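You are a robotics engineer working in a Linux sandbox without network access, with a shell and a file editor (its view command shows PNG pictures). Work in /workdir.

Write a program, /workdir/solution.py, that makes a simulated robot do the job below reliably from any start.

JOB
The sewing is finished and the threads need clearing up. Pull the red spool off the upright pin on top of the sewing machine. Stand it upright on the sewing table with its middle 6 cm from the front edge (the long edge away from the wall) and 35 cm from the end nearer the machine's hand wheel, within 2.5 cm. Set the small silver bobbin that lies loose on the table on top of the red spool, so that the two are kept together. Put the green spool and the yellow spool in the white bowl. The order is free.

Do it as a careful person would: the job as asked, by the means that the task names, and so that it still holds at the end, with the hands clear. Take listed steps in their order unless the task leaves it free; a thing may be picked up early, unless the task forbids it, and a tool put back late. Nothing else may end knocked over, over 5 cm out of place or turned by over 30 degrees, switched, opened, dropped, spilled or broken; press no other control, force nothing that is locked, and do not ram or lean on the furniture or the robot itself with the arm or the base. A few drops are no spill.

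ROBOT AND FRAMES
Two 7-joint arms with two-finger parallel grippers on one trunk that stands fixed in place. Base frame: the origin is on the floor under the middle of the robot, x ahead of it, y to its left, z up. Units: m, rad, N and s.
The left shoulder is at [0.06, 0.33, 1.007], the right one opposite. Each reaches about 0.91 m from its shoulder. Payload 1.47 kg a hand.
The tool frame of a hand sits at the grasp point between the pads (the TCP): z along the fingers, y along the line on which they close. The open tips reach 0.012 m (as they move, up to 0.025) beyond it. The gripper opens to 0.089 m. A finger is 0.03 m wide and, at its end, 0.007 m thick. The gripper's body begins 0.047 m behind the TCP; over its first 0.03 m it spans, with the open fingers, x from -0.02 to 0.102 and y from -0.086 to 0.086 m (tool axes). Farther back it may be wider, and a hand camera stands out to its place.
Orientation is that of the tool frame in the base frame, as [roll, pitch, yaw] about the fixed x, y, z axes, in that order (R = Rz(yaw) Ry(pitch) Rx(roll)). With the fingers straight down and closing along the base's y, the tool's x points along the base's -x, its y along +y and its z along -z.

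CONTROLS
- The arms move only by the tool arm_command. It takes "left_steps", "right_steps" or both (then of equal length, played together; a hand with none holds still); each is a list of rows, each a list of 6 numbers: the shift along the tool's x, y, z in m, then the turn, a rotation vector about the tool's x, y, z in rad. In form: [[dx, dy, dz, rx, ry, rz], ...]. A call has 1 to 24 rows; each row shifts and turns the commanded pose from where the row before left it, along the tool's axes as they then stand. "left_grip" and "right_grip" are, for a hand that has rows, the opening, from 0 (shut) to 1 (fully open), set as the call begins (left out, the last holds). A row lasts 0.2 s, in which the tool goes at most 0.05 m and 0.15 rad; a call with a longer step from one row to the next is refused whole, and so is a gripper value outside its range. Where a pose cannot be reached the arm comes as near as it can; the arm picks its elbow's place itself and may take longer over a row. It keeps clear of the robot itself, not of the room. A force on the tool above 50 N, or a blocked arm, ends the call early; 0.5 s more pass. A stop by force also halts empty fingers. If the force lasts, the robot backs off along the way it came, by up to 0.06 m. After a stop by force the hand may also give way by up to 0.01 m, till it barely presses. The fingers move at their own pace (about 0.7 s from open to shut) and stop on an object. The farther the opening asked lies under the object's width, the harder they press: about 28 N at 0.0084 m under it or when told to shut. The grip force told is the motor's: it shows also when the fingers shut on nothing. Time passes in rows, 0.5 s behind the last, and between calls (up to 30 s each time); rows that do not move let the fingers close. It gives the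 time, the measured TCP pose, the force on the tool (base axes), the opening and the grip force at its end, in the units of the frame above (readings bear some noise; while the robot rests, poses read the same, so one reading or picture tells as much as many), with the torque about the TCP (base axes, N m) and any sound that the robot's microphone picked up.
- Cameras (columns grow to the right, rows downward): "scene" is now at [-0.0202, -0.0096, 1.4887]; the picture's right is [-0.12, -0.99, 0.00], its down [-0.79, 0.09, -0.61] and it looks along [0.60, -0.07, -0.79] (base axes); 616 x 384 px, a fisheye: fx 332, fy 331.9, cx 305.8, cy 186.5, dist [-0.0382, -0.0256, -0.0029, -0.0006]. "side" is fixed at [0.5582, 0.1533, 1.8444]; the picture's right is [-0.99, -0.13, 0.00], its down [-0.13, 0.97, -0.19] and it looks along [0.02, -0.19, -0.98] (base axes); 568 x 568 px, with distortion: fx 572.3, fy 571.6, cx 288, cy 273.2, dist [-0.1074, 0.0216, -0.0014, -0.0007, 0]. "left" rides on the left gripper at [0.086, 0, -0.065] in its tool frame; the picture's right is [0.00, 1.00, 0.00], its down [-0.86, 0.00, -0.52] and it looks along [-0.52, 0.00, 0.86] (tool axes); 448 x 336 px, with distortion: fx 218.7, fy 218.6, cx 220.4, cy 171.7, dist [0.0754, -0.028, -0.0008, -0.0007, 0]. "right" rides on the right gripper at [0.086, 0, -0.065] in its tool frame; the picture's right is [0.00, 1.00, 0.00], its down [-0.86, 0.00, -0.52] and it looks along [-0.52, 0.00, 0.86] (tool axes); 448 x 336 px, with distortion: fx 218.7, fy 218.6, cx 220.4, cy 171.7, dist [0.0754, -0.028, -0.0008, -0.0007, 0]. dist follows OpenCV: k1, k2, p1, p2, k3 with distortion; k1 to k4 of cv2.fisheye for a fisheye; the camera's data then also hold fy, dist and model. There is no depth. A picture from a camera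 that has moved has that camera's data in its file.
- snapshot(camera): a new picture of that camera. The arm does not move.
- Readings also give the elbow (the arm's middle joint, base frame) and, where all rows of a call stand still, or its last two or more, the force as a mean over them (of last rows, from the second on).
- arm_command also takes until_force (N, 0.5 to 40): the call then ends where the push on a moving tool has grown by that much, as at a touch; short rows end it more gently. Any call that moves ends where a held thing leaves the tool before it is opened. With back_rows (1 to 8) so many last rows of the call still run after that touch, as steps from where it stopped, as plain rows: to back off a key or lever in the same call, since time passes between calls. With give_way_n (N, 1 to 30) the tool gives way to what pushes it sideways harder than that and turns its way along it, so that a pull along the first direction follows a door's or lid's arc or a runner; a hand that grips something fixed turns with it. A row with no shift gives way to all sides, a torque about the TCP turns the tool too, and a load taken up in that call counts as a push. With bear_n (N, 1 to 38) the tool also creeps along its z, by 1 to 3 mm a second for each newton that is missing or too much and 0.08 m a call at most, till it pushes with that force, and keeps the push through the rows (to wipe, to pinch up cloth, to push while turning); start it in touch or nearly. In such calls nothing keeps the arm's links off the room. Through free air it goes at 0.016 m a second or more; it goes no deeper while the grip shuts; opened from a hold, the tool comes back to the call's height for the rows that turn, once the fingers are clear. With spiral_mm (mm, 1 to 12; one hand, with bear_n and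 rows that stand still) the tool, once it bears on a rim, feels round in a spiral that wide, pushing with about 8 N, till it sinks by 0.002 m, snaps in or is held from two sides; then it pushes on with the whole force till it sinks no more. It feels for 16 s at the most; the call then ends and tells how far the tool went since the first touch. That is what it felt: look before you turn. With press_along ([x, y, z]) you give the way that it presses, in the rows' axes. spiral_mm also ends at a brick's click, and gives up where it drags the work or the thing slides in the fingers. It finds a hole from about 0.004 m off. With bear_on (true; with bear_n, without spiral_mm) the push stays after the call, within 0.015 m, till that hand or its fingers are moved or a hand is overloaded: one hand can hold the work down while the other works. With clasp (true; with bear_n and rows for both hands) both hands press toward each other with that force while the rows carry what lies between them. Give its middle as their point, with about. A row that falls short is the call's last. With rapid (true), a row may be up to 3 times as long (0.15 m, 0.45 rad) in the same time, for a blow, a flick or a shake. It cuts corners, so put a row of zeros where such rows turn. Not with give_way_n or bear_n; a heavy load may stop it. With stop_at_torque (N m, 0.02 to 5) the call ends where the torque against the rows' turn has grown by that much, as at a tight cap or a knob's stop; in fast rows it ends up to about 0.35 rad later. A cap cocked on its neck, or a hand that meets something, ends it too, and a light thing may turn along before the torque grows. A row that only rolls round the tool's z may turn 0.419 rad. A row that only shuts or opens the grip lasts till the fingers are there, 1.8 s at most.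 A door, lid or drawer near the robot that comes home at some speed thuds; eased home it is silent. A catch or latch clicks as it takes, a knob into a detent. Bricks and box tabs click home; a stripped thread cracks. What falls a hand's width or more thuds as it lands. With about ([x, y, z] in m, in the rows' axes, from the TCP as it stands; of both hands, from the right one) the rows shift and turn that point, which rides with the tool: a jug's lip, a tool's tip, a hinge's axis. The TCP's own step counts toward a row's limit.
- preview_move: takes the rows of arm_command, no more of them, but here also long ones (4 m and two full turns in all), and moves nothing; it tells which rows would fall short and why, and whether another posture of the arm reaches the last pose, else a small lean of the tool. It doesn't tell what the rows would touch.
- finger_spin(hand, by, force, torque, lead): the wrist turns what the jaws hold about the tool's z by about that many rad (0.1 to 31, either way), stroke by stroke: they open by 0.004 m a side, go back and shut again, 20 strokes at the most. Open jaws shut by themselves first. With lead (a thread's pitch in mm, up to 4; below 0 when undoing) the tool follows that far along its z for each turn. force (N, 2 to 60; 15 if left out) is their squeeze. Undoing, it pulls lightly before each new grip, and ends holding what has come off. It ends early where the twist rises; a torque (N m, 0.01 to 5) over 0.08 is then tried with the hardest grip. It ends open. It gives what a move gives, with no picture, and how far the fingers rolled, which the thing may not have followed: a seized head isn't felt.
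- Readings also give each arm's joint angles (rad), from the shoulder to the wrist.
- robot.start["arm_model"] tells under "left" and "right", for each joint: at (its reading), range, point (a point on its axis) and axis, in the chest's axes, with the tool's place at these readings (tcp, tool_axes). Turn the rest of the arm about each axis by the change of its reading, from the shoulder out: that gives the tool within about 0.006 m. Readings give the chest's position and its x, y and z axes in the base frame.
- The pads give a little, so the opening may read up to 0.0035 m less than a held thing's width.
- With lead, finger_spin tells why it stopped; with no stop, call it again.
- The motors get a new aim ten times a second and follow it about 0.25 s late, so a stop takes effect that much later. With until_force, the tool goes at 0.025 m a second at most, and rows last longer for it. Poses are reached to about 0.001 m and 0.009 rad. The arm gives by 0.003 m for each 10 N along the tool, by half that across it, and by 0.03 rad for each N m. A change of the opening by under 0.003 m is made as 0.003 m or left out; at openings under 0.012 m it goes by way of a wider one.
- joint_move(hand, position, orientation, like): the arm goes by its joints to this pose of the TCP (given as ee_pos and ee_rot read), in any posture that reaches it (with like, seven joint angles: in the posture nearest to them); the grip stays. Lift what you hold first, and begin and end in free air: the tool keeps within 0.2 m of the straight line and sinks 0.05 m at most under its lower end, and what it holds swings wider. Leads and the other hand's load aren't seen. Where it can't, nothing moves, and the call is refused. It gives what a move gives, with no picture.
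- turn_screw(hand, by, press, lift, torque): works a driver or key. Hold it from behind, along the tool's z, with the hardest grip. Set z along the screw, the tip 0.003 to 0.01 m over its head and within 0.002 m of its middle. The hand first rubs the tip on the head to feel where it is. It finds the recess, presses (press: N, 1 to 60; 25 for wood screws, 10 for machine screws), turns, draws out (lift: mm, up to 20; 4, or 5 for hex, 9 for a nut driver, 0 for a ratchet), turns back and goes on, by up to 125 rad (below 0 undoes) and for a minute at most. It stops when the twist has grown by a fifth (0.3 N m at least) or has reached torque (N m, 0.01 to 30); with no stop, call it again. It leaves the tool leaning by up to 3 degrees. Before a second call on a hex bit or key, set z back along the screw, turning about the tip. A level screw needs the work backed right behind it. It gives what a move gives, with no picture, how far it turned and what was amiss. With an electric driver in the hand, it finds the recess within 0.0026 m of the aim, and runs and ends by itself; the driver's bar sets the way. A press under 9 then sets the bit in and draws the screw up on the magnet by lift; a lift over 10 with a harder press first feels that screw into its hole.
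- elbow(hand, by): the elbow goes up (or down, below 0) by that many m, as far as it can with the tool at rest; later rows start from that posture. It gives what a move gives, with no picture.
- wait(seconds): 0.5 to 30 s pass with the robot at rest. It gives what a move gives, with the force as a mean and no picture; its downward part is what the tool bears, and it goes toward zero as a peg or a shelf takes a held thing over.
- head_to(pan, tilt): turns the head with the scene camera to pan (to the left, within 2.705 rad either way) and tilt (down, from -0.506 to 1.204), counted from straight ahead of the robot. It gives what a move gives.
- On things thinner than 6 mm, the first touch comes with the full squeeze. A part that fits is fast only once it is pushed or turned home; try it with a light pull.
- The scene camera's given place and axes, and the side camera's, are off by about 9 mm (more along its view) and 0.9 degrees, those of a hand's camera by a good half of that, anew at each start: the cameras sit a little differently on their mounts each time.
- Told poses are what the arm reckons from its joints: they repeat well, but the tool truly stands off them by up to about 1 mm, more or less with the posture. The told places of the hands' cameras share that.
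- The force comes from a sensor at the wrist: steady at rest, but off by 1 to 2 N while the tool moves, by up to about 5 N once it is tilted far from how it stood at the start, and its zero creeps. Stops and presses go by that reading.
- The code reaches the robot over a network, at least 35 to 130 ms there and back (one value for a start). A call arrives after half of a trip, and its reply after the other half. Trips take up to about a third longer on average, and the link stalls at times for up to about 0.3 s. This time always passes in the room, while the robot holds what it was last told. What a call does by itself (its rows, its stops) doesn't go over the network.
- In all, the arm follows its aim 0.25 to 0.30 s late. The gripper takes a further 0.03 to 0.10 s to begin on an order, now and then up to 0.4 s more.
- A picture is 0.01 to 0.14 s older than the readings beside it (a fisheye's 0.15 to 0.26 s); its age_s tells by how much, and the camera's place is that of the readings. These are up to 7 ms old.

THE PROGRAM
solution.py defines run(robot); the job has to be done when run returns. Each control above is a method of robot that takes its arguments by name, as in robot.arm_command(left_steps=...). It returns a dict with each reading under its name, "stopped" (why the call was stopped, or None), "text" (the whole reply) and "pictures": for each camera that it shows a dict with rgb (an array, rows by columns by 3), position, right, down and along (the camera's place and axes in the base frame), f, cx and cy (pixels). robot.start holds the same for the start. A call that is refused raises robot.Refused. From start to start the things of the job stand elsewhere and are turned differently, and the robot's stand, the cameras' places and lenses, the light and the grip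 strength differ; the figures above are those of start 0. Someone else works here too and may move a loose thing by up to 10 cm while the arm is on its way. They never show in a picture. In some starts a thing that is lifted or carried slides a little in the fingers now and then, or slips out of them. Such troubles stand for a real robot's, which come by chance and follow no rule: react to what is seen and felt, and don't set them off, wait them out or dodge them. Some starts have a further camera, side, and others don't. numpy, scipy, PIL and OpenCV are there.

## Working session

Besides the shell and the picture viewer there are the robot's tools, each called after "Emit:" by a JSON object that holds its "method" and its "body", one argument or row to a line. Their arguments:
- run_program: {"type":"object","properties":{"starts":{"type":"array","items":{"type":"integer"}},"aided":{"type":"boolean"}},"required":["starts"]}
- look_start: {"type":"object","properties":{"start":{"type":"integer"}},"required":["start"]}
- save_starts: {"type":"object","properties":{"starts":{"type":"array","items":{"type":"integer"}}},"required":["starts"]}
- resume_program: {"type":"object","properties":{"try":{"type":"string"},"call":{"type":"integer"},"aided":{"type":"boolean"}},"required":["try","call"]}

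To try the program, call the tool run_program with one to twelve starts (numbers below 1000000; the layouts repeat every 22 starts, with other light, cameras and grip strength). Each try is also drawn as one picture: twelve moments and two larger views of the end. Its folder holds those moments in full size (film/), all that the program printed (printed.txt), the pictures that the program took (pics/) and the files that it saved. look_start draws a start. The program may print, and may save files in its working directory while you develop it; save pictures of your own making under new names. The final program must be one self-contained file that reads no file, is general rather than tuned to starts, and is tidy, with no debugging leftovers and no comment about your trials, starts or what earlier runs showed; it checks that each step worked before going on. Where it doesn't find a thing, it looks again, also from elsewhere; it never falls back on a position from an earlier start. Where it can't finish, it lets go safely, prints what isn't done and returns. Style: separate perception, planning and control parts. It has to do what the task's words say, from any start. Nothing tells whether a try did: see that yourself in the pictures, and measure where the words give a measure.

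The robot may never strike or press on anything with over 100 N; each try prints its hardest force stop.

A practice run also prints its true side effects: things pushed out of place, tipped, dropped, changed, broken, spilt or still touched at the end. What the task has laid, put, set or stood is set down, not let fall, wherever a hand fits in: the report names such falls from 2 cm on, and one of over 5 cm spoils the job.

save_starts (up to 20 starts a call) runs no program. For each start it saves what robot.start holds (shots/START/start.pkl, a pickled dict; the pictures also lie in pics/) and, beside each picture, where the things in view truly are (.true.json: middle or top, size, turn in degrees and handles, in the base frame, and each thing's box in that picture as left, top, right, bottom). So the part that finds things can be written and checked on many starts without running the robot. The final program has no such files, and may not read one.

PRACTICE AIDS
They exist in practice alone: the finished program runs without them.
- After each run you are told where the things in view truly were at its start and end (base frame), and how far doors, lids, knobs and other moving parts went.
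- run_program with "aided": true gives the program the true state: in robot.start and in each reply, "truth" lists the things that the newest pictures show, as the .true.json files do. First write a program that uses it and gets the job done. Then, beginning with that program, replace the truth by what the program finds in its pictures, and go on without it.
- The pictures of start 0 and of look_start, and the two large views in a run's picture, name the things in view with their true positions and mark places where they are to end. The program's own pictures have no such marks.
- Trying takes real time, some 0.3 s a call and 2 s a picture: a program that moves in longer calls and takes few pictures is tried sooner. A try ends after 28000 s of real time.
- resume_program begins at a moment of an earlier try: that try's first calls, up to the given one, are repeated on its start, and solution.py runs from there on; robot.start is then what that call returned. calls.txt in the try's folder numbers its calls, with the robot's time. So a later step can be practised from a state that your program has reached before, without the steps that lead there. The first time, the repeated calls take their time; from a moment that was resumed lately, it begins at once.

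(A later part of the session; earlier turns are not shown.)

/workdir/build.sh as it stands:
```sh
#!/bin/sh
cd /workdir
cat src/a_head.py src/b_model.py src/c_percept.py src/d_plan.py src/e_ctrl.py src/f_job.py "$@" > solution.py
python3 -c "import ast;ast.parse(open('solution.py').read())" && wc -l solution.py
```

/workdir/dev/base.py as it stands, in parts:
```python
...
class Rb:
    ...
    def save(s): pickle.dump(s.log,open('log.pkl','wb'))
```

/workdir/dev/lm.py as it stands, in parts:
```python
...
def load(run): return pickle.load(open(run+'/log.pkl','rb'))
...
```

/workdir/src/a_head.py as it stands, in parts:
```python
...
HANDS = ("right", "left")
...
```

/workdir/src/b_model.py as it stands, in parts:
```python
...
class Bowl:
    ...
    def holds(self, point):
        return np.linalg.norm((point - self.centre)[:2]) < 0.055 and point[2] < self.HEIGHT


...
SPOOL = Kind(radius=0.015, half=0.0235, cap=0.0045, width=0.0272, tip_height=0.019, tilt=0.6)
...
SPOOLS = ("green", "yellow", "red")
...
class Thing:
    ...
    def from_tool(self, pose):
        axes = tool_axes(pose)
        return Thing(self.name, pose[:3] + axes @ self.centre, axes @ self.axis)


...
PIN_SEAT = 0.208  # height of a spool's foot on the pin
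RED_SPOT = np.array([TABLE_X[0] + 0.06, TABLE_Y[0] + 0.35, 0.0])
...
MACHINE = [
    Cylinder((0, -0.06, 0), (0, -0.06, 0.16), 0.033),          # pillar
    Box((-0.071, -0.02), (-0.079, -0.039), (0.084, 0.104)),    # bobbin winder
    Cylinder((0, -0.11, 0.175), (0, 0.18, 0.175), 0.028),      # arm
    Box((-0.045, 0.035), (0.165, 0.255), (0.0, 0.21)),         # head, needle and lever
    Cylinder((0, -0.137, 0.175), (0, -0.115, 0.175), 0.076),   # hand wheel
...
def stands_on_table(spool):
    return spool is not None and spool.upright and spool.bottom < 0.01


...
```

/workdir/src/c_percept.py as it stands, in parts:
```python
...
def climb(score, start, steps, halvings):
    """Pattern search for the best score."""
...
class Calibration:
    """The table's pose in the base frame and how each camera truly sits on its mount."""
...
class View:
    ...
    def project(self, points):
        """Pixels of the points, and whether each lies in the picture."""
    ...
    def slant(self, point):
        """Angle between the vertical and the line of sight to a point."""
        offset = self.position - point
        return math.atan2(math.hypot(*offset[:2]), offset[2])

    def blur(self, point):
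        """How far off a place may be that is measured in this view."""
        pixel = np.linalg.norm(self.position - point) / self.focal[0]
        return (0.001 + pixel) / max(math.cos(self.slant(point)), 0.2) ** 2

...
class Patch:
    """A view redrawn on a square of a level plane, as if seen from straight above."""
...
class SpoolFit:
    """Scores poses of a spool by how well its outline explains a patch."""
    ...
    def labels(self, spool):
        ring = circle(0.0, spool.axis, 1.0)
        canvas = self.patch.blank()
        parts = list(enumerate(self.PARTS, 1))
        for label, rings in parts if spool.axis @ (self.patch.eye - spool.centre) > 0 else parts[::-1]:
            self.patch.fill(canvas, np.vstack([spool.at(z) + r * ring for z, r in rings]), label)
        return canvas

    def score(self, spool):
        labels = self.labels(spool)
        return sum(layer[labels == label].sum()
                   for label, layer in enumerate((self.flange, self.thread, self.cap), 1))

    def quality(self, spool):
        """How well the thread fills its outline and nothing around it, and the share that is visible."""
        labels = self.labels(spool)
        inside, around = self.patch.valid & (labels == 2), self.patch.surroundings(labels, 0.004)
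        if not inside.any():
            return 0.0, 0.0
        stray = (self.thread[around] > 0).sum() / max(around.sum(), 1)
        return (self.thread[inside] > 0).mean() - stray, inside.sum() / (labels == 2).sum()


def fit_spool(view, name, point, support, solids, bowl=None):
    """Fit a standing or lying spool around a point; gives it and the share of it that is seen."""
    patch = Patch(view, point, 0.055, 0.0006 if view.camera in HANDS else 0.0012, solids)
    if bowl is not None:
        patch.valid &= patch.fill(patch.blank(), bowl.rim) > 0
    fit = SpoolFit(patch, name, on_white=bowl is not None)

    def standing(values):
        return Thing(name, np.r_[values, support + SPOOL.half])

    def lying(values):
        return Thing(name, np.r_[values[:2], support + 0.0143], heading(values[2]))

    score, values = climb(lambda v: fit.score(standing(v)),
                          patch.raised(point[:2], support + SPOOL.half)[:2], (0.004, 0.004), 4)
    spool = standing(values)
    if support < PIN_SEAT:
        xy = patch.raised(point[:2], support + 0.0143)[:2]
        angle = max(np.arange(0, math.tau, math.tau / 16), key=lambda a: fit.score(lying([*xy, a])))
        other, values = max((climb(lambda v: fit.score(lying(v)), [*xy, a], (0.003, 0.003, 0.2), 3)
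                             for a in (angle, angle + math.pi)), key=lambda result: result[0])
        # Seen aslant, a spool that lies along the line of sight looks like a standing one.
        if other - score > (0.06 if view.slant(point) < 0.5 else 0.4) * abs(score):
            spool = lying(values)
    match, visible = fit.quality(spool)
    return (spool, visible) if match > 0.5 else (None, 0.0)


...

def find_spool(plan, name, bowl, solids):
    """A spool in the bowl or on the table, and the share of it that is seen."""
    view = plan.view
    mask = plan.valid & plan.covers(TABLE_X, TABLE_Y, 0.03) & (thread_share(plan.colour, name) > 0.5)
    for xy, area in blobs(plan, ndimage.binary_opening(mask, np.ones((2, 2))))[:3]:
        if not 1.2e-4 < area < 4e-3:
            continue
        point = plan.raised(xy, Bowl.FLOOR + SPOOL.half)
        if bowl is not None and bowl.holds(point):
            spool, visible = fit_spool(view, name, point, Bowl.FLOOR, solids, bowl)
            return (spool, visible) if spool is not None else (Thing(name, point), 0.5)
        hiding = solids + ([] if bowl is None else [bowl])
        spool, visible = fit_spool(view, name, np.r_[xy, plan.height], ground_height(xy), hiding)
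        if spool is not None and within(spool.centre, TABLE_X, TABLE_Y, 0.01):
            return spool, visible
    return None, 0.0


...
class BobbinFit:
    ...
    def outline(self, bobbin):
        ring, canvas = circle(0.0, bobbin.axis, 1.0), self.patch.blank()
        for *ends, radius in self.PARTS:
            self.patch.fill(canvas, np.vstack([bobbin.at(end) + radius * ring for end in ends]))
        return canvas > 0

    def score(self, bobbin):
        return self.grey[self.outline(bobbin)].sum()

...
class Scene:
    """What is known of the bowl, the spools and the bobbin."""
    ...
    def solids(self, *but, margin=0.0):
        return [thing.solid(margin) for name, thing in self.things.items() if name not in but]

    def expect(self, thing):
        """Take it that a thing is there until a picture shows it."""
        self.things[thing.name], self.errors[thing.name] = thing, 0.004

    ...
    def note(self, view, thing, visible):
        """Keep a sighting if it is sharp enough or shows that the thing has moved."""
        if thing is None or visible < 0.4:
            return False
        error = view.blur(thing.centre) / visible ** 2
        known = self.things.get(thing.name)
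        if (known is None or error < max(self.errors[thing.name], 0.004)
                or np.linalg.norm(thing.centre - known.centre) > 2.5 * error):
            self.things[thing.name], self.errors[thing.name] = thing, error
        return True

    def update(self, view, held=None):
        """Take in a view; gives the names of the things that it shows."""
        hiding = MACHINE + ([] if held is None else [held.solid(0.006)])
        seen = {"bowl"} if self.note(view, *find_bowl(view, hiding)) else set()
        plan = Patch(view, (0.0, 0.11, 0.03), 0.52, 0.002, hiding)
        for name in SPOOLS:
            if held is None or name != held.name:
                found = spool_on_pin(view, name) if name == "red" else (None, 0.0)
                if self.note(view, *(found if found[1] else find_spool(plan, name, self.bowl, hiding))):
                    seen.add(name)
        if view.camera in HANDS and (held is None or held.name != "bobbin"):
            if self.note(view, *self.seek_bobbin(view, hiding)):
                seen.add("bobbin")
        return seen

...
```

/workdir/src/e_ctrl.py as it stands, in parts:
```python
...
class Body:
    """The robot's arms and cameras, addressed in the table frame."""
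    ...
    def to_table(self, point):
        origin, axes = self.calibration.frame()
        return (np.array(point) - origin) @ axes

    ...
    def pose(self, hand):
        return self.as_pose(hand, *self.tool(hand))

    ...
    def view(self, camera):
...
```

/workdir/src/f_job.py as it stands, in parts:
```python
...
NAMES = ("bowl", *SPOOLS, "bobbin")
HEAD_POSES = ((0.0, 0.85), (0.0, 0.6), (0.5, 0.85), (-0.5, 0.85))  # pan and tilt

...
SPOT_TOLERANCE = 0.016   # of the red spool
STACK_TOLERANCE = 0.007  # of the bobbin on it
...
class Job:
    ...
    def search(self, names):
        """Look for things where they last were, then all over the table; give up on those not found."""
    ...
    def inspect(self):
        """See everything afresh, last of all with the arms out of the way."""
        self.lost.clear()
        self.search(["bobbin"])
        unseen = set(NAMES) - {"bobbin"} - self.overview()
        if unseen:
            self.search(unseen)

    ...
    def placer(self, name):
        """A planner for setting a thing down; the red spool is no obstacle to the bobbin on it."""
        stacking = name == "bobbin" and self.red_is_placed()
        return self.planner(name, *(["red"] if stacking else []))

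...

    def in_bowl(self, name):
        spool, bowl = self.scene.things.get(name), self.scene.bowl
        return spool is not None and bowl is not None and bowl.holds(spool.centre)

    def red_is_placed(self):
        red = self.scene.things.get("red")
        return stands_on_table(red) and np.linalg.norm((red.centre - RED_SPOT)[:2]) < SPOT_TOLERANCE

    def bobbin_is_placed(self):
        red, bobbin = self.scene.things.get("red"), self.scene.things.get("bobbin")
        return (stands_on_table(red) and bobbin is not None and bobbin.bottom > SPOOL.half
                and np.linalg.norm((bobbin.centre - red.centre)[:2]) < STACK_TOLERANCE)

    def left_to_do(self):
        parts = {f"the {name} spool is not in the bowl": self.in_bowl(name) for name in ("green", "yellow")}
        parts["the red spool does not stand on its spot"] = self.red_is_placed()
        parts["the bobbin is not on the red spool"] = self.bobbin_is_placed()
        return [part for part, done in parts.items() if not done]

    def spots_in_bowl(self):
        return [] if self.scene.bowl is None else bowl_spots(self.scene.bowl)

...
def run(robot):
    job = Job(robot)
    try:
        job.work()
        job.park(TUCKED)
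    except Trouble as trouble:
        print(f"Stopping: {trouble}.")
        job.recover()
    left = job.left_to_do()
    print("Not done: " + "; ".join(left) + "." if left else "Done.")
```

Emit:
{"method": "run_program", "body": {
  "starts": [1000,1001],
  "aided": true
}}

```text
start 1000: the program ran to its end; ended at 212 s after 128 calls; force stops 0; side effects: none; picture: runs/007_start1000/film.png
truly, at the start (base frame, m): thread spool middle [0.765, 0.06, 0.991], turned 0.0 degrees; sewing table middle [0.765, 0.17, 0.378], turned -90.0 degrees; bobbin middle [0.632, -0.028, 0.766], turned -80.0 degrees; thread spool middle [0.698, -0.117, 0.783], turned 1.0 degrees; batter bowl middle [0.611, 0.175, 0.794], turned 155.0 degrees; thread spool middle [0.788, -0.269, 0.783], turned -140.0 degrees
truly, at the end (base frame, m): thread spool middle [0.586, 0.04, 0.783], turned 7.0 degrees; sewing table middle [0.765, 0.17, 0.378], turned -90.0 degrees; bobbin middle [0.585, 0.041, 0.813], turned -83.0 degrees; thread spool middle [0.624, 0.186, 0.802], turned 33.0 degrees; batter bowl middle [0.611, 0.175, 0.794], turned 155.0 degrees; thread spool middle [0.6, 0.164, 0.802], turned -112.0 degrees; cloth patch middle [0.668, 0.528, 0.761], its own corners [[0.587, 0.609, 0.761], [0.588, 0.451, 0.761], [0.745, 0.449, 0.763], [0.744, 0.607, 0.761]], 100% lying open; top do key middle [0.684, 0.715, 0.915], slid to -0.0 (shut 0.0, open 0.007)
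truly, parts that move: top do key slides from 0 (shut) to 7 (open) mm: -0 at the start, -0 to -0 on the way, -0 at the end; high si key slides from 0 (shut) to 7 (open) mm: -0 at the start, -0 to -0 on the way, -0 at the end; sewing machine wheel turns from 0 (shut) to 360 (open) degrees: 0 at the start, 0 to 0 on the way, 0 at the end; upper right sewing drawer slides from 0 (shut) to 281 (open) mm: 0 at the start, 0 to 0 on the way, 0 at the end; bottom right notions cabinet drawer slides from 0 (shut) to 125 (open) mm: 0 at the start, 0 to 0 on the way, 0 at the end; third right notions cabinet drawer slides from 0 (shut) to 125 (open) mm: 0 at the start, 0 to 0 on the way, 0 at the end; bottom third notions cabinet drawer slides from 0 (shut) to 125 (open) mm: 0 at the start, 0 to 0 on the way, 0 at the end; lower right sewing drawer slides from 0 (shut) to 281 (open) mm: 0 at the start, 0 to 0 on the way, 0 at the end
Done.

start 1001: the program ran to its end; ended at 196 s after 128 calls; force stops 0; side effects: none; picture: runs/007_start1001/film.png
truly, at the start (base frame, m): thread spool middle [0.765, 0.06, 0.991], turned 0.0 degrees; sewing table middle [0.765, 0.17, 0.378], turned -90.0 degrees; bobbin middle [0.706, -0.255, 0.766], turned 4.0 degrees; thread spool middle [0.618, 0.107, 0.783], turned 21.0 degrees; batter bowl middle [0.595, 0.283, 0.794], turned 16.0 degrees; thread spool middle [0.74, -0.172, 0.783], turned -1.0 degrees
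truly, at the end (base frame, m): thread spool middle [0.586, 0.04, 0.783], turned 6.0 degrees; sewing table middle [0.765, 0.17, 0.378], turned -90.0 degrees; bobbin middle [0.586, 0.04, 0.813], turned 32.0 degrees; thread spool middle [0.606, 0.297, 0.804], turned 32.0 degrees; batter bowl middle [0.596, 0.283, 0.794], turned 16.0 degrees; thread spool middle [0.586, 0.271, 0.802], turned 35.0 degrees; cloth patch middle [0.668, 0.528, 0.761], its own corners [[0.587, 0.609, 0.761], [0.588, 0.451, 0.761], [0.745, 0.449, 0.763], [0.744, 0.607, 0.761]], 100% lying open
truly, parts that move: top do key slides from 0 (shut) to 7 (open) mm: -0 at the start, -0 to -0 on the way, -0 at the end; sewing machine wheel turns from 0 (shut) to 360 (open) degrees: 0 at the start, 0 to 0 on the way, 0 at the end; upper right sewing drawer slides from 0 (shut) to 281 (open) mm: 0 at the start, 0 to 0 on the way, 0 at the end; bottom right notions cabinet drawer slides from 0 (shut) to 125 (open) mm: 0 at the start, 0 to 0 on the way, 0 at the end; third right notions cabinet drawer slides from 0 (shut) to 125 (open) mm: 0 at the start, 0 to 0 on the way, 0 at the end; bottom third notions cabinet drawer slides from 0 (shut) to 125 (open) mm: 0 at the start, 0 to 0 on the way, 0 at the end; lower right sewing drawer slides from 0 (shut) to 281 (open) mm: 0 at the start, 0 to 0 on the way, 0 at the end; presser foot lever slides from 0 (shut) to 20 (open) mm: 0 at the start, 0 to 0 on the way, 0 at the end
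Done.
```

```bash
cd /workdir && cat runs/007_start1000/trace.txt runs/007_start1001/trace.txt
```

```text
   8.0 scene find_table bow[-0.146  0.109  0.   ](17,5) gre[-0.062 -0.175  0.024](20,-2) yel[ 0.022 -0.317  0.014][ 0.694 -0.72   0.   ](26,-12) red[-0.001 -0.003  0.231](26,3) cpu 0.2
   8.0 scene find_table bow[-0.157  0.114  0.   ](-10,3) gre[-0.068 -0.178  0.024](-11,3) yel[ 0.019 -0.323  0.014][ 0.746 -0.665  0.   ](-7,-4) red[ 0.002 -0.     0.231](-14,2) cpu 0.2
  27.1 right use/survey gre yel[ 0.022 -0.329  0.024] bob[-0.134 -0.089  0.006] cpu 0.5
  27.1 right use/survey gre bob cpu 0.2
  27.1 right use/survey gre yel bob cpu 0.2
  27.1 right use/survey bow gre bob cpu 0.2
  36.8 GRASP green ('right', array([-0.073, -0.177,  0.047]), array([-1., 40.]), np.float64(0.22)) cpu 4.4
  45.7 right pick/check_on/look gre[-0.036 -0.228  0.024](2,-6) yel(-1,0) cpu 0.3
  45.7 GRASP green ('right', array([-0.041, -0.229,  0.047]), array([14., 40.]), np.float64(0.01)) cpu 5.3
  54.8 right pick/check_on/look gre[-0.033 -0.234  0.024](-1,-1) yel(-1,0) bob(-1,-1) cpu 0.2
  60.9 right pick/check_on/look gre(-1,-1) yel(-1,0) cpu 0.2
  63.5 PLACE [-0.146  0.123  0.066] [43. 40.] 0.77 held [-0.011  0.     0.022] cpu 0.4
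  63.5   route [array([-0.2  , -0.14 ,  0.063]), array([-0.212,  0.062,  0.142]), array([-0.175,  0.096,  0.142])] cpu 0.2
  71.2 right place/look bow(-1,0) green:FORGOT cpu 0.2
  71.2 PLACE [-0.146  0.123  0.066] [43. 40.] 0.77 held [-0.011  0.     0.022] cpu 0.4
  73.6 right place/check_on/look bow(-1,0) cpu 0.1
  81.0 DOWN -0.0005
  83.8 right place/release/check_on/look bow(-1,0) gre[-0.142  0.127  0.042](-2,-2) cpu 0.2
  88.8 scene overview bow(-1,0) gre(-2,-2) yel(-1,0) red(-4,0) cpu 0.2
  88.8 GRASP yellow ('right', array([ 0.021, -0.33 ,  0.047]), array([15., 24.]), np.float64(0.08)) cpu 4.2
  94.6   route [array([ 0.004, -0.335,  0.135]), array([ 0.004, -0.335,  0.105])] cpu 0.0
  99.4 right pick/check_on/look yel(-1,-1) cpu 0.1
 104.5 right pick/check_on/look yel(-1,-1) cpu 0.1
 107.1 PLACE [-0.17   0.101  0.067] [43. 24.] 1.44 held [-0.008  0.     0.023] cpu 0.5
 107.1   route [array([-0.16 , -0.21 ,  0.063]), array([-0.2  ,  0.074,  0.143])] cpu 0.2
 114.5 right place/look bow(-2,-2) gre(-2,-2) yellow:FORGOT bob(-1,-1) cpu 0.2
 114.5 PLACE [-0.169  0.102  0.067] [43. 24.] 1.48 held [-0.008  0.     0.023] cpu 0.5
 117.1 right place/check_on/look bow(-2,-1) gre(-2,-1) bob(-1,-1) cpu 0.2
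 124.1 DOWN -0.0001
 127.1 right place/release/check_on/look bow(-2,-1) gre(-2,-2) yel[-0.166  0.104  0.042](-1,-1) bob(-1,-1) cpu 0.2
 131.8 scene overview bow(-2,-1) gre(-2,-2) yel(-1,-1) red(-3,0) cpu 0.2
 131.8 GRASP red ('right', array([-0.005, -0.004,  0.255]), array([29., 48.]), np.float64(1.38)) cpu 0.3
 138.2 right pick/check_on/look gre(-2,-2) red(-2,-1) bob(0,-1) cpu 0.2
 145.3 right pick/check_on/look bow[0.13  0.377 0.   ](-286,-263) red(-1,-1) cpu 0.2
 148.5 PLACE [-0.185 -0.024  0.047] [35. 48.] 0.0 held [-0.013  0.     0.021] cpu 0.1
 148.5   route [array([-0.051, -0.027,  0.299]), array([-0.12 ,  0.   ,  0.074]), array([-0.218, -0.047,  0.074])] cpu 0.1
 155.3 right place/look gre[-0.129  0.153  0.024](-14,-27) yel[-0.161  0.126  0.024](17,-1) red:FORGOT bob(-1,-1) cpu 0.2
 155.3 PLACE [-0.185 -0.024  0.047] [35. 48.] 0.0 held [-0.013  0.     0.021] cpu 0.1
 161.8 DOWN -0.0002
 164.6 right place/release/check_on/look bow[-0.155  0.113  0.   ](-2,1) gre[-0.142  0.127  0.042](-2,-1) yel[-0.166  0.104  0.042](-2,-1) red[-0.18  -0.02   0.024](-1,-1) bob(-1,0) cpu 0.3
 169.0 scene overview bow(-2,1) gre(-2,-1) yel(-2,-1) red(-1,-1) cpu 0.2
 169.0 GRASP bobbin ('right', array([-0.138, -0.092,  0.031]), array([38., 40.]), np.float64(0.04)) cpu 0.9
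 174.6 right pick/check_on/look red(0,-2) bob(-1,-2) cpu 0.1
 179.8 right pick/check_on/look red(0,-2) bob(-1,-1) cpu 0.1
 182.5 PLACE [-0.185 -0.022  0.078] [35. 40.] 0.0 held [-0.012  0.     0.023] cpu 0.0
 182.5   route [array([-0.2  , -0.07 ,  0.096]), array([-0.218, -0.045,  0.105])] cpu 0.0
 185.5 right place/look bow(-2,1) gre(-2,-1) yel(-1,-2) red(0,-2) bobbin:FORGOT cpu 0.2
 185.5 PLACE [-0.185 -0.022  0.078] [35. 40.] 0.0 held [-0.012  0.     0.023] cpu 0.0
 188.5 right place/check_on/look bow(-2,1) gre(-2,-1) yel(-2,-1) cpu 0.2
 192.3 DOWN -0.0001
 195.0 right place/release/check_on/look bow(-1,0) gre(-2,-1) yel(-2,-2) bob[-0.181 -0.019  0.053](-1,-1) cpu 0.2
 199.0 scene overview bow(-1,0) gre(-2,-1) yel(-2,-2) red(0,-2) cpu 0.2
 203.7 right inspect/search/look bow(-1,0) gre[-0.135  0.137  0.033][0.593 0.805 0.   ](-8,-12) yel(-2,-2) red(1,1) bob(0,1) cpu 0.3
 208.3 scene inspect/overview bow(-1,0) gre(-8,-12) yel(-2,-2) red(1,1) cpu 0.2
 211.4 END table [ 0.767  0.06   0.76  -0.003]
   7.4 scene find_table bow[-0.174  0.22   0.   ](-1,3) gre[-0.148  0.044  0.024](-4,3) yel[-0.03  -0.238  0.014][0.99  0.142 0.   ](0,6) red[ 0.001 -0.001  0.231](-6,1) cpu 0.2
   7.4 scene find_table bow(4,1) gre(1,1) yel[-0.029 -0.227  0.014][ 0.86 -0.51  0.  ](5,-5) red(1,0) cpu 0.2
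  22.7 right use/survey gre yel[-0.026 -0.232  0.024] bob[-0.059 -0.316  0.006] cpu 0.4
  22.7 right use/survey yel bob cpu 0.2
  22.7 right use/survey gre yel cpu 0.2
  22.7 right use/survey bow gre yel cpu 0.2
  30.5 GRASP green ('right', array([-0.153,  0.043,  0.047]), array([38., 48.]), np.float64(0.08)) cpu 5.8
  41.7 right pick/check_on/look bow(2,0) gre(0,0) cpu 0.2
  45.8 right pick/check_on/look gre(0,1) cpu 0.1
  48.0 PLACE [-0.165  0.231  0.066] [49. 48.] 0.96 held [-0.013 -0.     0.02 ] cpu 0.3
  48.0   route [array([-0.2  ,  0.07 ,  0.111]), array([-0.224,  0.163,  0.142]), array([-0.191,  0.201,  0.142])] cpu 0.1
  53.0 right place/look bow[-0.168  0.224  0.   ](-2,-1) green:FORGOT cpu 0.1
  53.0 PLACE [-0.16   0.233  0.066] [49. 48.] 1.04 held [-0.013 -0.     0.02 ] cpu 0.3
  55.0 right place/check_on/look  cpu 0.1
  62.7 DOWN 0.0034
  65.3 right place/release/check_on/look bow(-1,-1) gre[-0.161  0.235  0.042](2,2) cpu 0.2
  70.4 scene overview bow(-1,-1) gre(2,2) yel(0,0) red(-1,0) cpu 0.2
  70.4 GRASP yellow ('right', array([-0.029, -0.233,  0.048]), array([13., 32.]), np.float64(0.0)) cpu 6.0
  80.3 right pick/check_on/look yel(0,1) bob(0,1) cpu 0.2
  85.4 right pick/check_on/look yel(1,0) cpu 0.1
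  87.8 PLACE [-0.182  0.208  0.066] [49. 32.] 2.28 held [-0.01  -0.     0.022] cpu 0.3
  87.8   route [array([-0.16 , -0.21 ,  0.062]), array([-0.2  , -0.07 ,  0.062]), array([-0.208,  0.178,  0.142])] cpu 0.2
  96.5 right place/look bow(-1,0) gre(1,1) yellow:FORGOT cpu 0.2
  96.5 PLACE [-0.182  0.207  0.066] [49. 32.] 2.24 held [-0.01  -0.     0.022] cpu 0.3
  99.5 right place/check_on/look bow(-2,-1) gre(1,2) cpu 0.2
 106.2 DOWN -0.0003
 108.8 right place/release/check_on/look bow(0,0) gre(2,2) yel[-0.179  0.21   0.042](0,1) cpu 0.2
 113.9 scene overview bow(0,0) gre(2,2) yel(0,1) red(-1,0) cpu 0.2
 113.9 GRASP red ('right', array([-0.006, -0.004,  0.255]), array([29., 48.]), np.float64(1.37)) cpu 0.3
 119.0 right pick/check_on/look bow(0,0) gre(2,2) yel(0,1) red(0,0) cpu 0.3
 123.9 right pick/check_on/look yel(0,1) red(0,1) cpu 0.3
 127.1 PLACE [-0.186 -0.024  0.046] [35. 48.] 0.0 held [-0.012  0.     0.02 ] cpu 0.1
 127.1   route [array([-0.051, -0.028,  0.299]), array([-0.12 ,  0.   ,  0.073]), array([-0.218, -0.047,  0.073])] cpu 0.1
 133.5 right place/look red:FORGOT cpu 0.1
 133.5 PLACE [-0.186 -0.024  0.046] [35. 48.] 0.0 held [-0.012  0.     0.02 ] cpu 0.1
 138.5 DOWN -0.0002
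 141.3 right place/release/check_on/look red[-0.18  -0.02   0.024](1,0) cpu 0.3
 145.3 scene overview bow(0,0) gre(2,2) yel(0,1) red(1,0) cpu 0.2
 145.3 GRASP bobbin ('right', array([-0.065, -0.317,  0.031]), array([ 7., 40.]), np.float64(0.0)) cpu 0.4
 146.8   route [array([-0.12 , -0.35 ,  0.133]), array([-0.094, -0.321,  0.083])] cpu 0.0
 149.7 right pick/check_on/look bob(1,0) cpu 0.1
 155.8 right pick/check_on/look bob(0,0) cpu 0.1
 158.1 PLACE [-0.185 -0.024  0.077] [35. 40.] 0.0 held [-0.011  0.     0.022] cpu 0.0
 158.1   route [array([-0.2  , -0.14 ,  0.045]), array([-0.217, -0.047,  0.104])] cpu 0.0
 163.2 right place/look red(0,0) bobbin:FORGOT cpu 0.2
 163.2 PLACE [-0.185 -0.024  0.077] [35. 40.] 0.0 held [-0.011 -0.     0.023] cpu 0.0
 165.9 right place/check_on/look  cpu 0.1
 169.3 DOWN -0.0001
 171.9 right place/release/check_on/look yel(0,1) bob[-0.179 -0.02   0.053](0,0) cpu 0.2
 177.2 scene overview bow(0,0) gre(2,2) yel(0,1) red(0,0) cpu 0.2
 181.6 right inspect/search/look bow(0,0) gre[-0.153  0.258  0.033][0.467 0.884 0.   ](-6,-21) yel(0,1) red(4,2) bob(3,1) cpu 0.3
 193.7 scene inspect/overview bow(0,0) gre[-0.162  0.236  0.033][0.847 0.532 0.   ](3,0) yel(0,1) red(4,2) cpu 0.3
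 195.9 END table [0.765 0.06  0.76  0.   ]
```

View /workdir/runs/007_start1000/film.png

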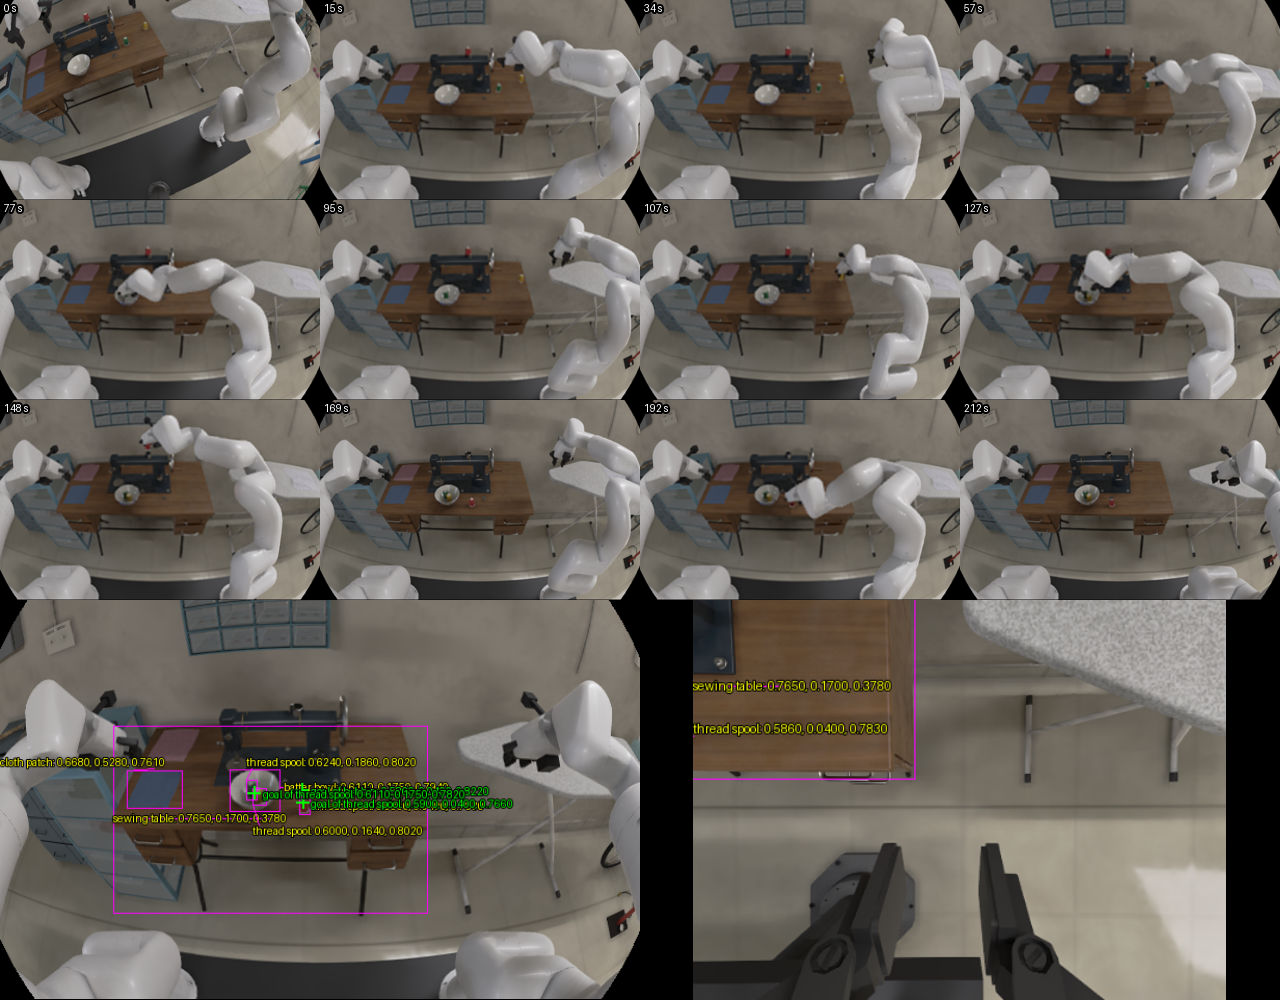

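```bash
cd /workdir && cat > dev/rl.py <<'EOF'
"""replay helper: load new-style logs"""
import pickle,glob,sys,os
src=''.join(open('/workdir/src/'+f).read() for f in('a_head.py','b_model.py','c_percept.py','d_plan.py','e_ctrl.py','f_job.py'))
open('/workdir/dev/_sol.py','w').write(src); sys.path.insert(0,'/workdir/dev')
from _sol import *
from PIL import Image
np.set_printoptions(precision=3,suppress=True,linewidth=200)
class Fake:
    def __init__(s,start): s.start=start; s.Refused=KeyError
    def snapshot(s,camera): return s.o
def snaps(run,final=True):
    L=pickle.load(open(f'/workdir/runs/{run}/log.pkl','rb')); fk=Fake(L[0][3])
    for i,(n,tag,k,o) in enumerate(L):
        if n!='snapshot':
            if 'left_ee_pos' in o: last=o
            continue
        st=o['state']; cal=Calibration(); cs=L[-1][3]['state'] if final else st
        cal.table,cal.mounts=cs['table'],cs['mounts']
        b=Body(fk,cal); b.readings=last; fk.o=o; v=b.view(k['camera'])
        sc=Scene()
        for m,(c,a) in st['things'].items(): sc.expect(Bowl(c) if m=='bowl' else Thing(m,c,a))
        held=st['held'] and k['camera'] in HANDS and Thing(*st['held']).from_tool(b.pose(k['camera'])) or None
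        T=[(t['name'],b.to_table(t['centre']),t.get('tilt')) for t in o.get('truth',[]) if t['name'] in('bobbin','thread spool','batter bowl')]
        yield dict(i=i,t=o.get('time',last['time']),tag=tag,view=v,scene=sc,held=held,truth=T,body=b,rgb=o['pictures'][k['camera']]['rgb'])
def mont(ims,cols=3,out='/workdir/dev/m.png',scale=1):
    ims=[np.asarray(i).astype(np.uint8) for i in ims]
    if scale!=1: ims=[cv2.resize(i,None,fx=scale,fy=scale,interpolation=cv2.INTER_CUBIC) for i in ims]
    h=max(i.shape[0] for i in ims); w=max(i.shape[1] for i in ims); rows=-(-len(ims)//cols)
    M=np.zeros((rows*h,cols*w,3),np.uint8)
    for k,i in enumerate(ims): M[k//cols*h:k//cols*h+i.shape[0],k%cols*w:k%cols*w+i.shape[1]]=i
    Image.fromarray(M).save(out)
def at(run,t): return min(snaps(run),key=lambda s:abs(s['t']-t))
def crop(s,p,r=30,k=5):
    c=s['view'].project(np.array(p))[0].round().astype(int); im=np.pad(np.asarray(s['rgb']),((r,r),(r,r),(0,0)))
    c=np.clip(c,0,np.array(s['rgb'].shape[1::-1])-1)
    return cv2.resize(im[c[1]:c[1]+2*r,c[0]:c[0]+2*r],None,fx=k,fy=k,interpolation=cv2.INTER_CUBIC)
EOF
cd dev && python3 - <<'EOF'
from rl import *
a=at('007_start1000',145.3); b=at('007_start1000',203.7); c=at('007_start1001',181.6); d=at('007_start1000',8); e=at('007_start1001',7.4)
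mont([a['rgb'],b['rgb'],c['rgb'],crop(d,(0.022,-0.33,0.02),22,7),crop(e,(-0.025,-0.232,0.02),22,7),at('007_start1001',55)['rgb']])
EOF
```

```text
(no output)
```

View /workdir/dev/m.png

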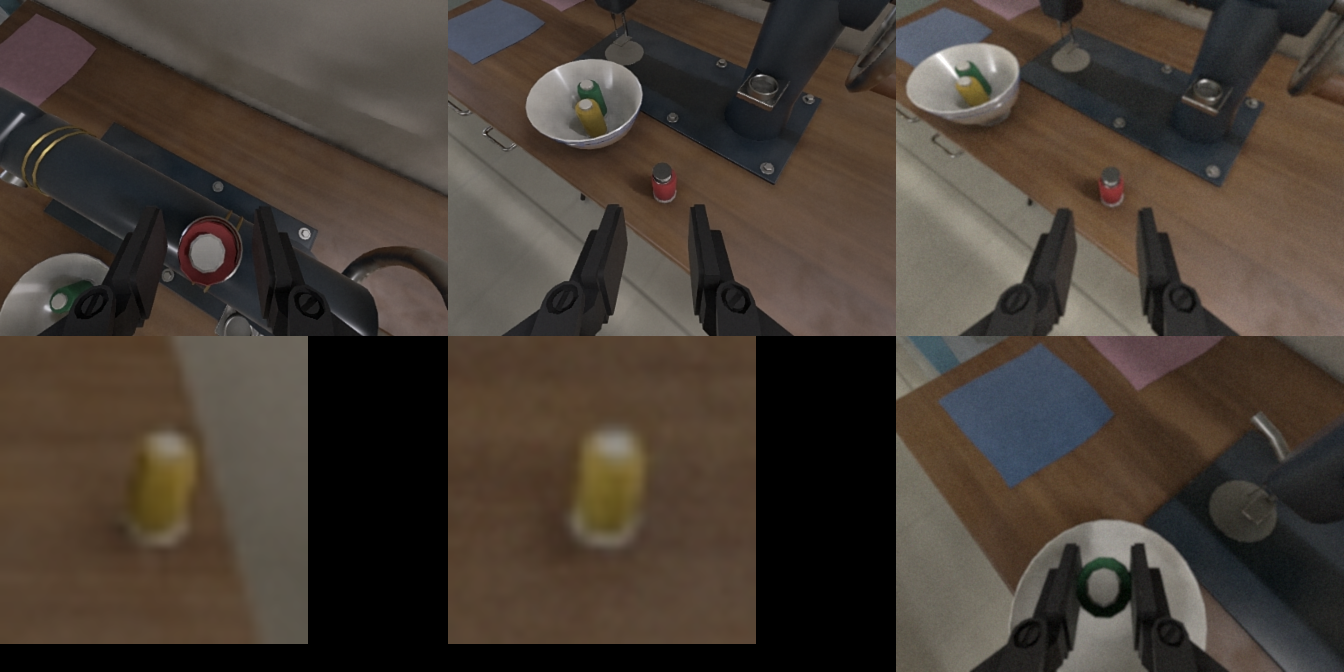

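```bash
cd /workdir/dev && python3 - <<'EOF'
from rl import *
ims=[]
for s,p in((at('007_start1000',8),(0.022,-0.329,0.0235)),(at('007_start1001',7.4),(-0.025,-0.232,0.0235))):
    v=s['view']; plan=Patch(v,(0,0.11,0.03),0.52,0.002,MACHINE)
    sp,vis=find_spool(plan,'yellow',None,MACHINE); print(sp,vis,v.slant(np.array(p)))
    patch=Patch(v,np.r_[p[:2],0.03],0.055,0.0012,MACHINE); fit=SpoolFit(patch,'yellow')
    sc,xy=climb(lambda q:fit.score(Thing('yellow',np.r_[q,0.0235])),p[:2],(0.004,0.004),4); st=Thing('yellow',np.r_[xy,0.0235])
    print(sc,xy,fit.score(sp),(fit.thread>0).sum())
    for t in(st,sp):
        l=fit.labels(t); print([round(float(a[l==k].sum())) for k,a in enumerate((fit.flange,fit.thread,fit.cap),1)],[(l==k).sum() for k in(1,2,3)])
        ims+=[np.dstack([(fit.thread+1)*120,(l>0)*60+l*40,(fit.cap+1)*100])]
    ims.append(patch.colour)
mont(ims,3,scale=4)
EOF
```

```text
Thing(name='yellow', centre=array([ 0.021, -0.324,  0.014]), axis=array([ 0.712, -0.702,  0.   ])) 1.0 0.8746398328401492
396.83783 [ 0.02  -0.329] 563.37634 829
[0, 501, -105] [np.int64(140), np.int64(1118), np.int64(212)]
[0, 575, -12] [np.int64(523), np.int64(832), np.int64(12)]
Thing(name='yellow', centre=array([-0.031, -0.236,  0.014]), axis=array([0.986, 0.167, 0.   ])) 1.0 0.8266842781644368
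283.03134 [-0.027 -0.232] 409.6335 656
[0, 283, 0] [np.int64(142), np.int64(1010), np.int64(208)]
[0, 416, -6] [np.int64(458), np.int64(817), np.int64(7)]
```

View /workdir/dev/m.png

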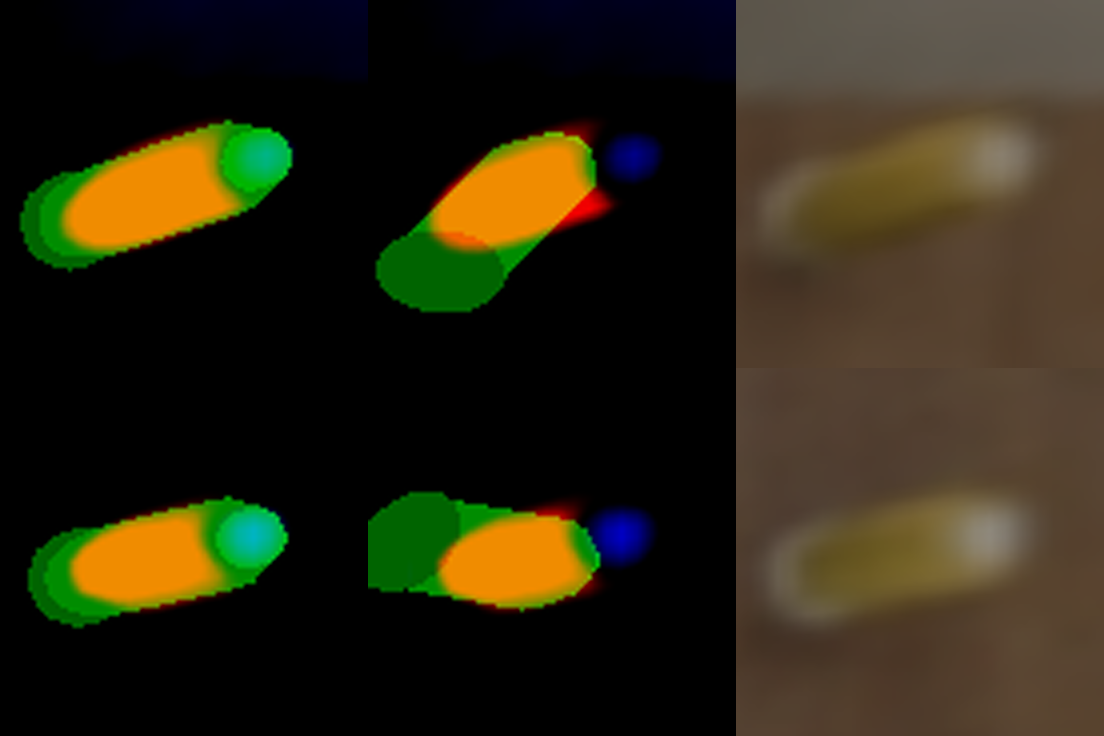

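```bash
cd /workdir && cat > dev/ed.py <<'EOF'
def sub(path, old, new, count=1):
    path='/workdir/src/'+path
    s=open(path).read()
    assert old in s, (path, old[:70])
    open(path,'w').write(s.replace(old,new,count))
EOF
cd dev && python3 - <<'EOF'
from ed import sub
p='c_percept.py'
sub(p,'''    def quality(self, spool):
        """How well the thread fills''','''    def explained(self, spool):
        """The share of the thread in the patch that lies within the spool's outline."""
        return (self.labels(spool)[self.thread > 0] > 0).sum() / max((self.thread > 0).sum(), 1)

    def quality(self, spool):
        """How well the thread fills''')
sub(p,'''    if support < PIN_SEAT:
''','''    # Seen aslant, a spool that lies along the line of sight looks like a standing one.
    aslant = view.slant(point) > 0.5
    if support < PIN_SEAT and not (aslant and fit.explained(spool) > 0.9):
''')
sub(p,'''        # Seen aslant, a spool that lies along the line of sight looks like a standing one.
        if other - score > (0.06 if view.slant(point) < 0.5 else 0.4) * abs(score):''','''        if other - score > (0.3 if aslant else 0.06) * abs(score):''')
sub(p,'''def find_spool(plan, name, bowl, solids):''','''def find_spool(plan, name, bowl, solids, others):''')
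sub(p,'''fit_spool(view, name, point, Bowl.FLOOR, solids, bowl)''','''fit_spool(view, name, point, Bowl.FLOOR, solids + others, bowl)''')
sub(p,'''                if self.note(view, *(found if found[1] else find_spool(plan, name, self.bowl, hiding))):
''','''                if found[0] is None:
                    found = find_spool(plan, name, self.bowl, hiding, self.solids(name, "bowl"))
                if self.note(view, *found):
''')
sub(p,'''        if thing is None or visible < 0.4:
            return False
''','''        if thing is None or visible < 0.4 or (view.camera in HANDS and view.blur(thing.centre) > 0.008):
            return False
''')
f='f_job.py'
sub(f,'''        self.search(["bobbin"])
''','''        self.search(["bobbin"] + [name for name in SPOOLS if not self.is_placed(name)])
''')
s=open('/workdir/src/f_job.py').read()
a,b=s.index('    def in_bowl('),s.index('    def spots_in_bowl(')
s=s[:a]+'''    def is_placed(self, name):
        thing, bowl, red = (self.scene.things.get(key) for key in (name, "bowl", "red"))
        if thing is None:
            return False
        if name == "red":
            return stands_on_table(red) and np.linalg.norm((red.centre - RED_SPOT)[:2]) < SPOT_TOLERANCE
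        if name == "bobbin":
            return (stands_on_table(red) and thing.bottom > SPOOL.half
                    and np.linalg.norm((thing.centre - red.centre)[:2]) < STACK_TOLERANCE)
        return bowl is not None and bowl.holds(thing.centre)

'''+s[b:]
s=s.replace('self.red_is_placed()','self.is_placed("red")').replace('self.bobbin_is_placed()','self.is_placed("bobbin")').replace('self.in_bowl(name)','self.is_placed(name)')
s=s.replace('left = job.left_to_do()','left = [goal for name, goal in GOALS.items() if not job.is_placed(name)]')
s=s.replace('''HEAD_POSES =''','''GOALS = {"green": "the green spool in the bowl", "yellow": "the yellow spool in the bowl",
         "red": "the red spool upright on its spot", "bobbin": "the bobbin on the red spool"}
HEAD_POSES =''')
open('/workdir/src/f_job.py','w').write(s)
EOF
cd .. && ./build.sh dev/wrap.py
```

```text
1842 solution.py
```

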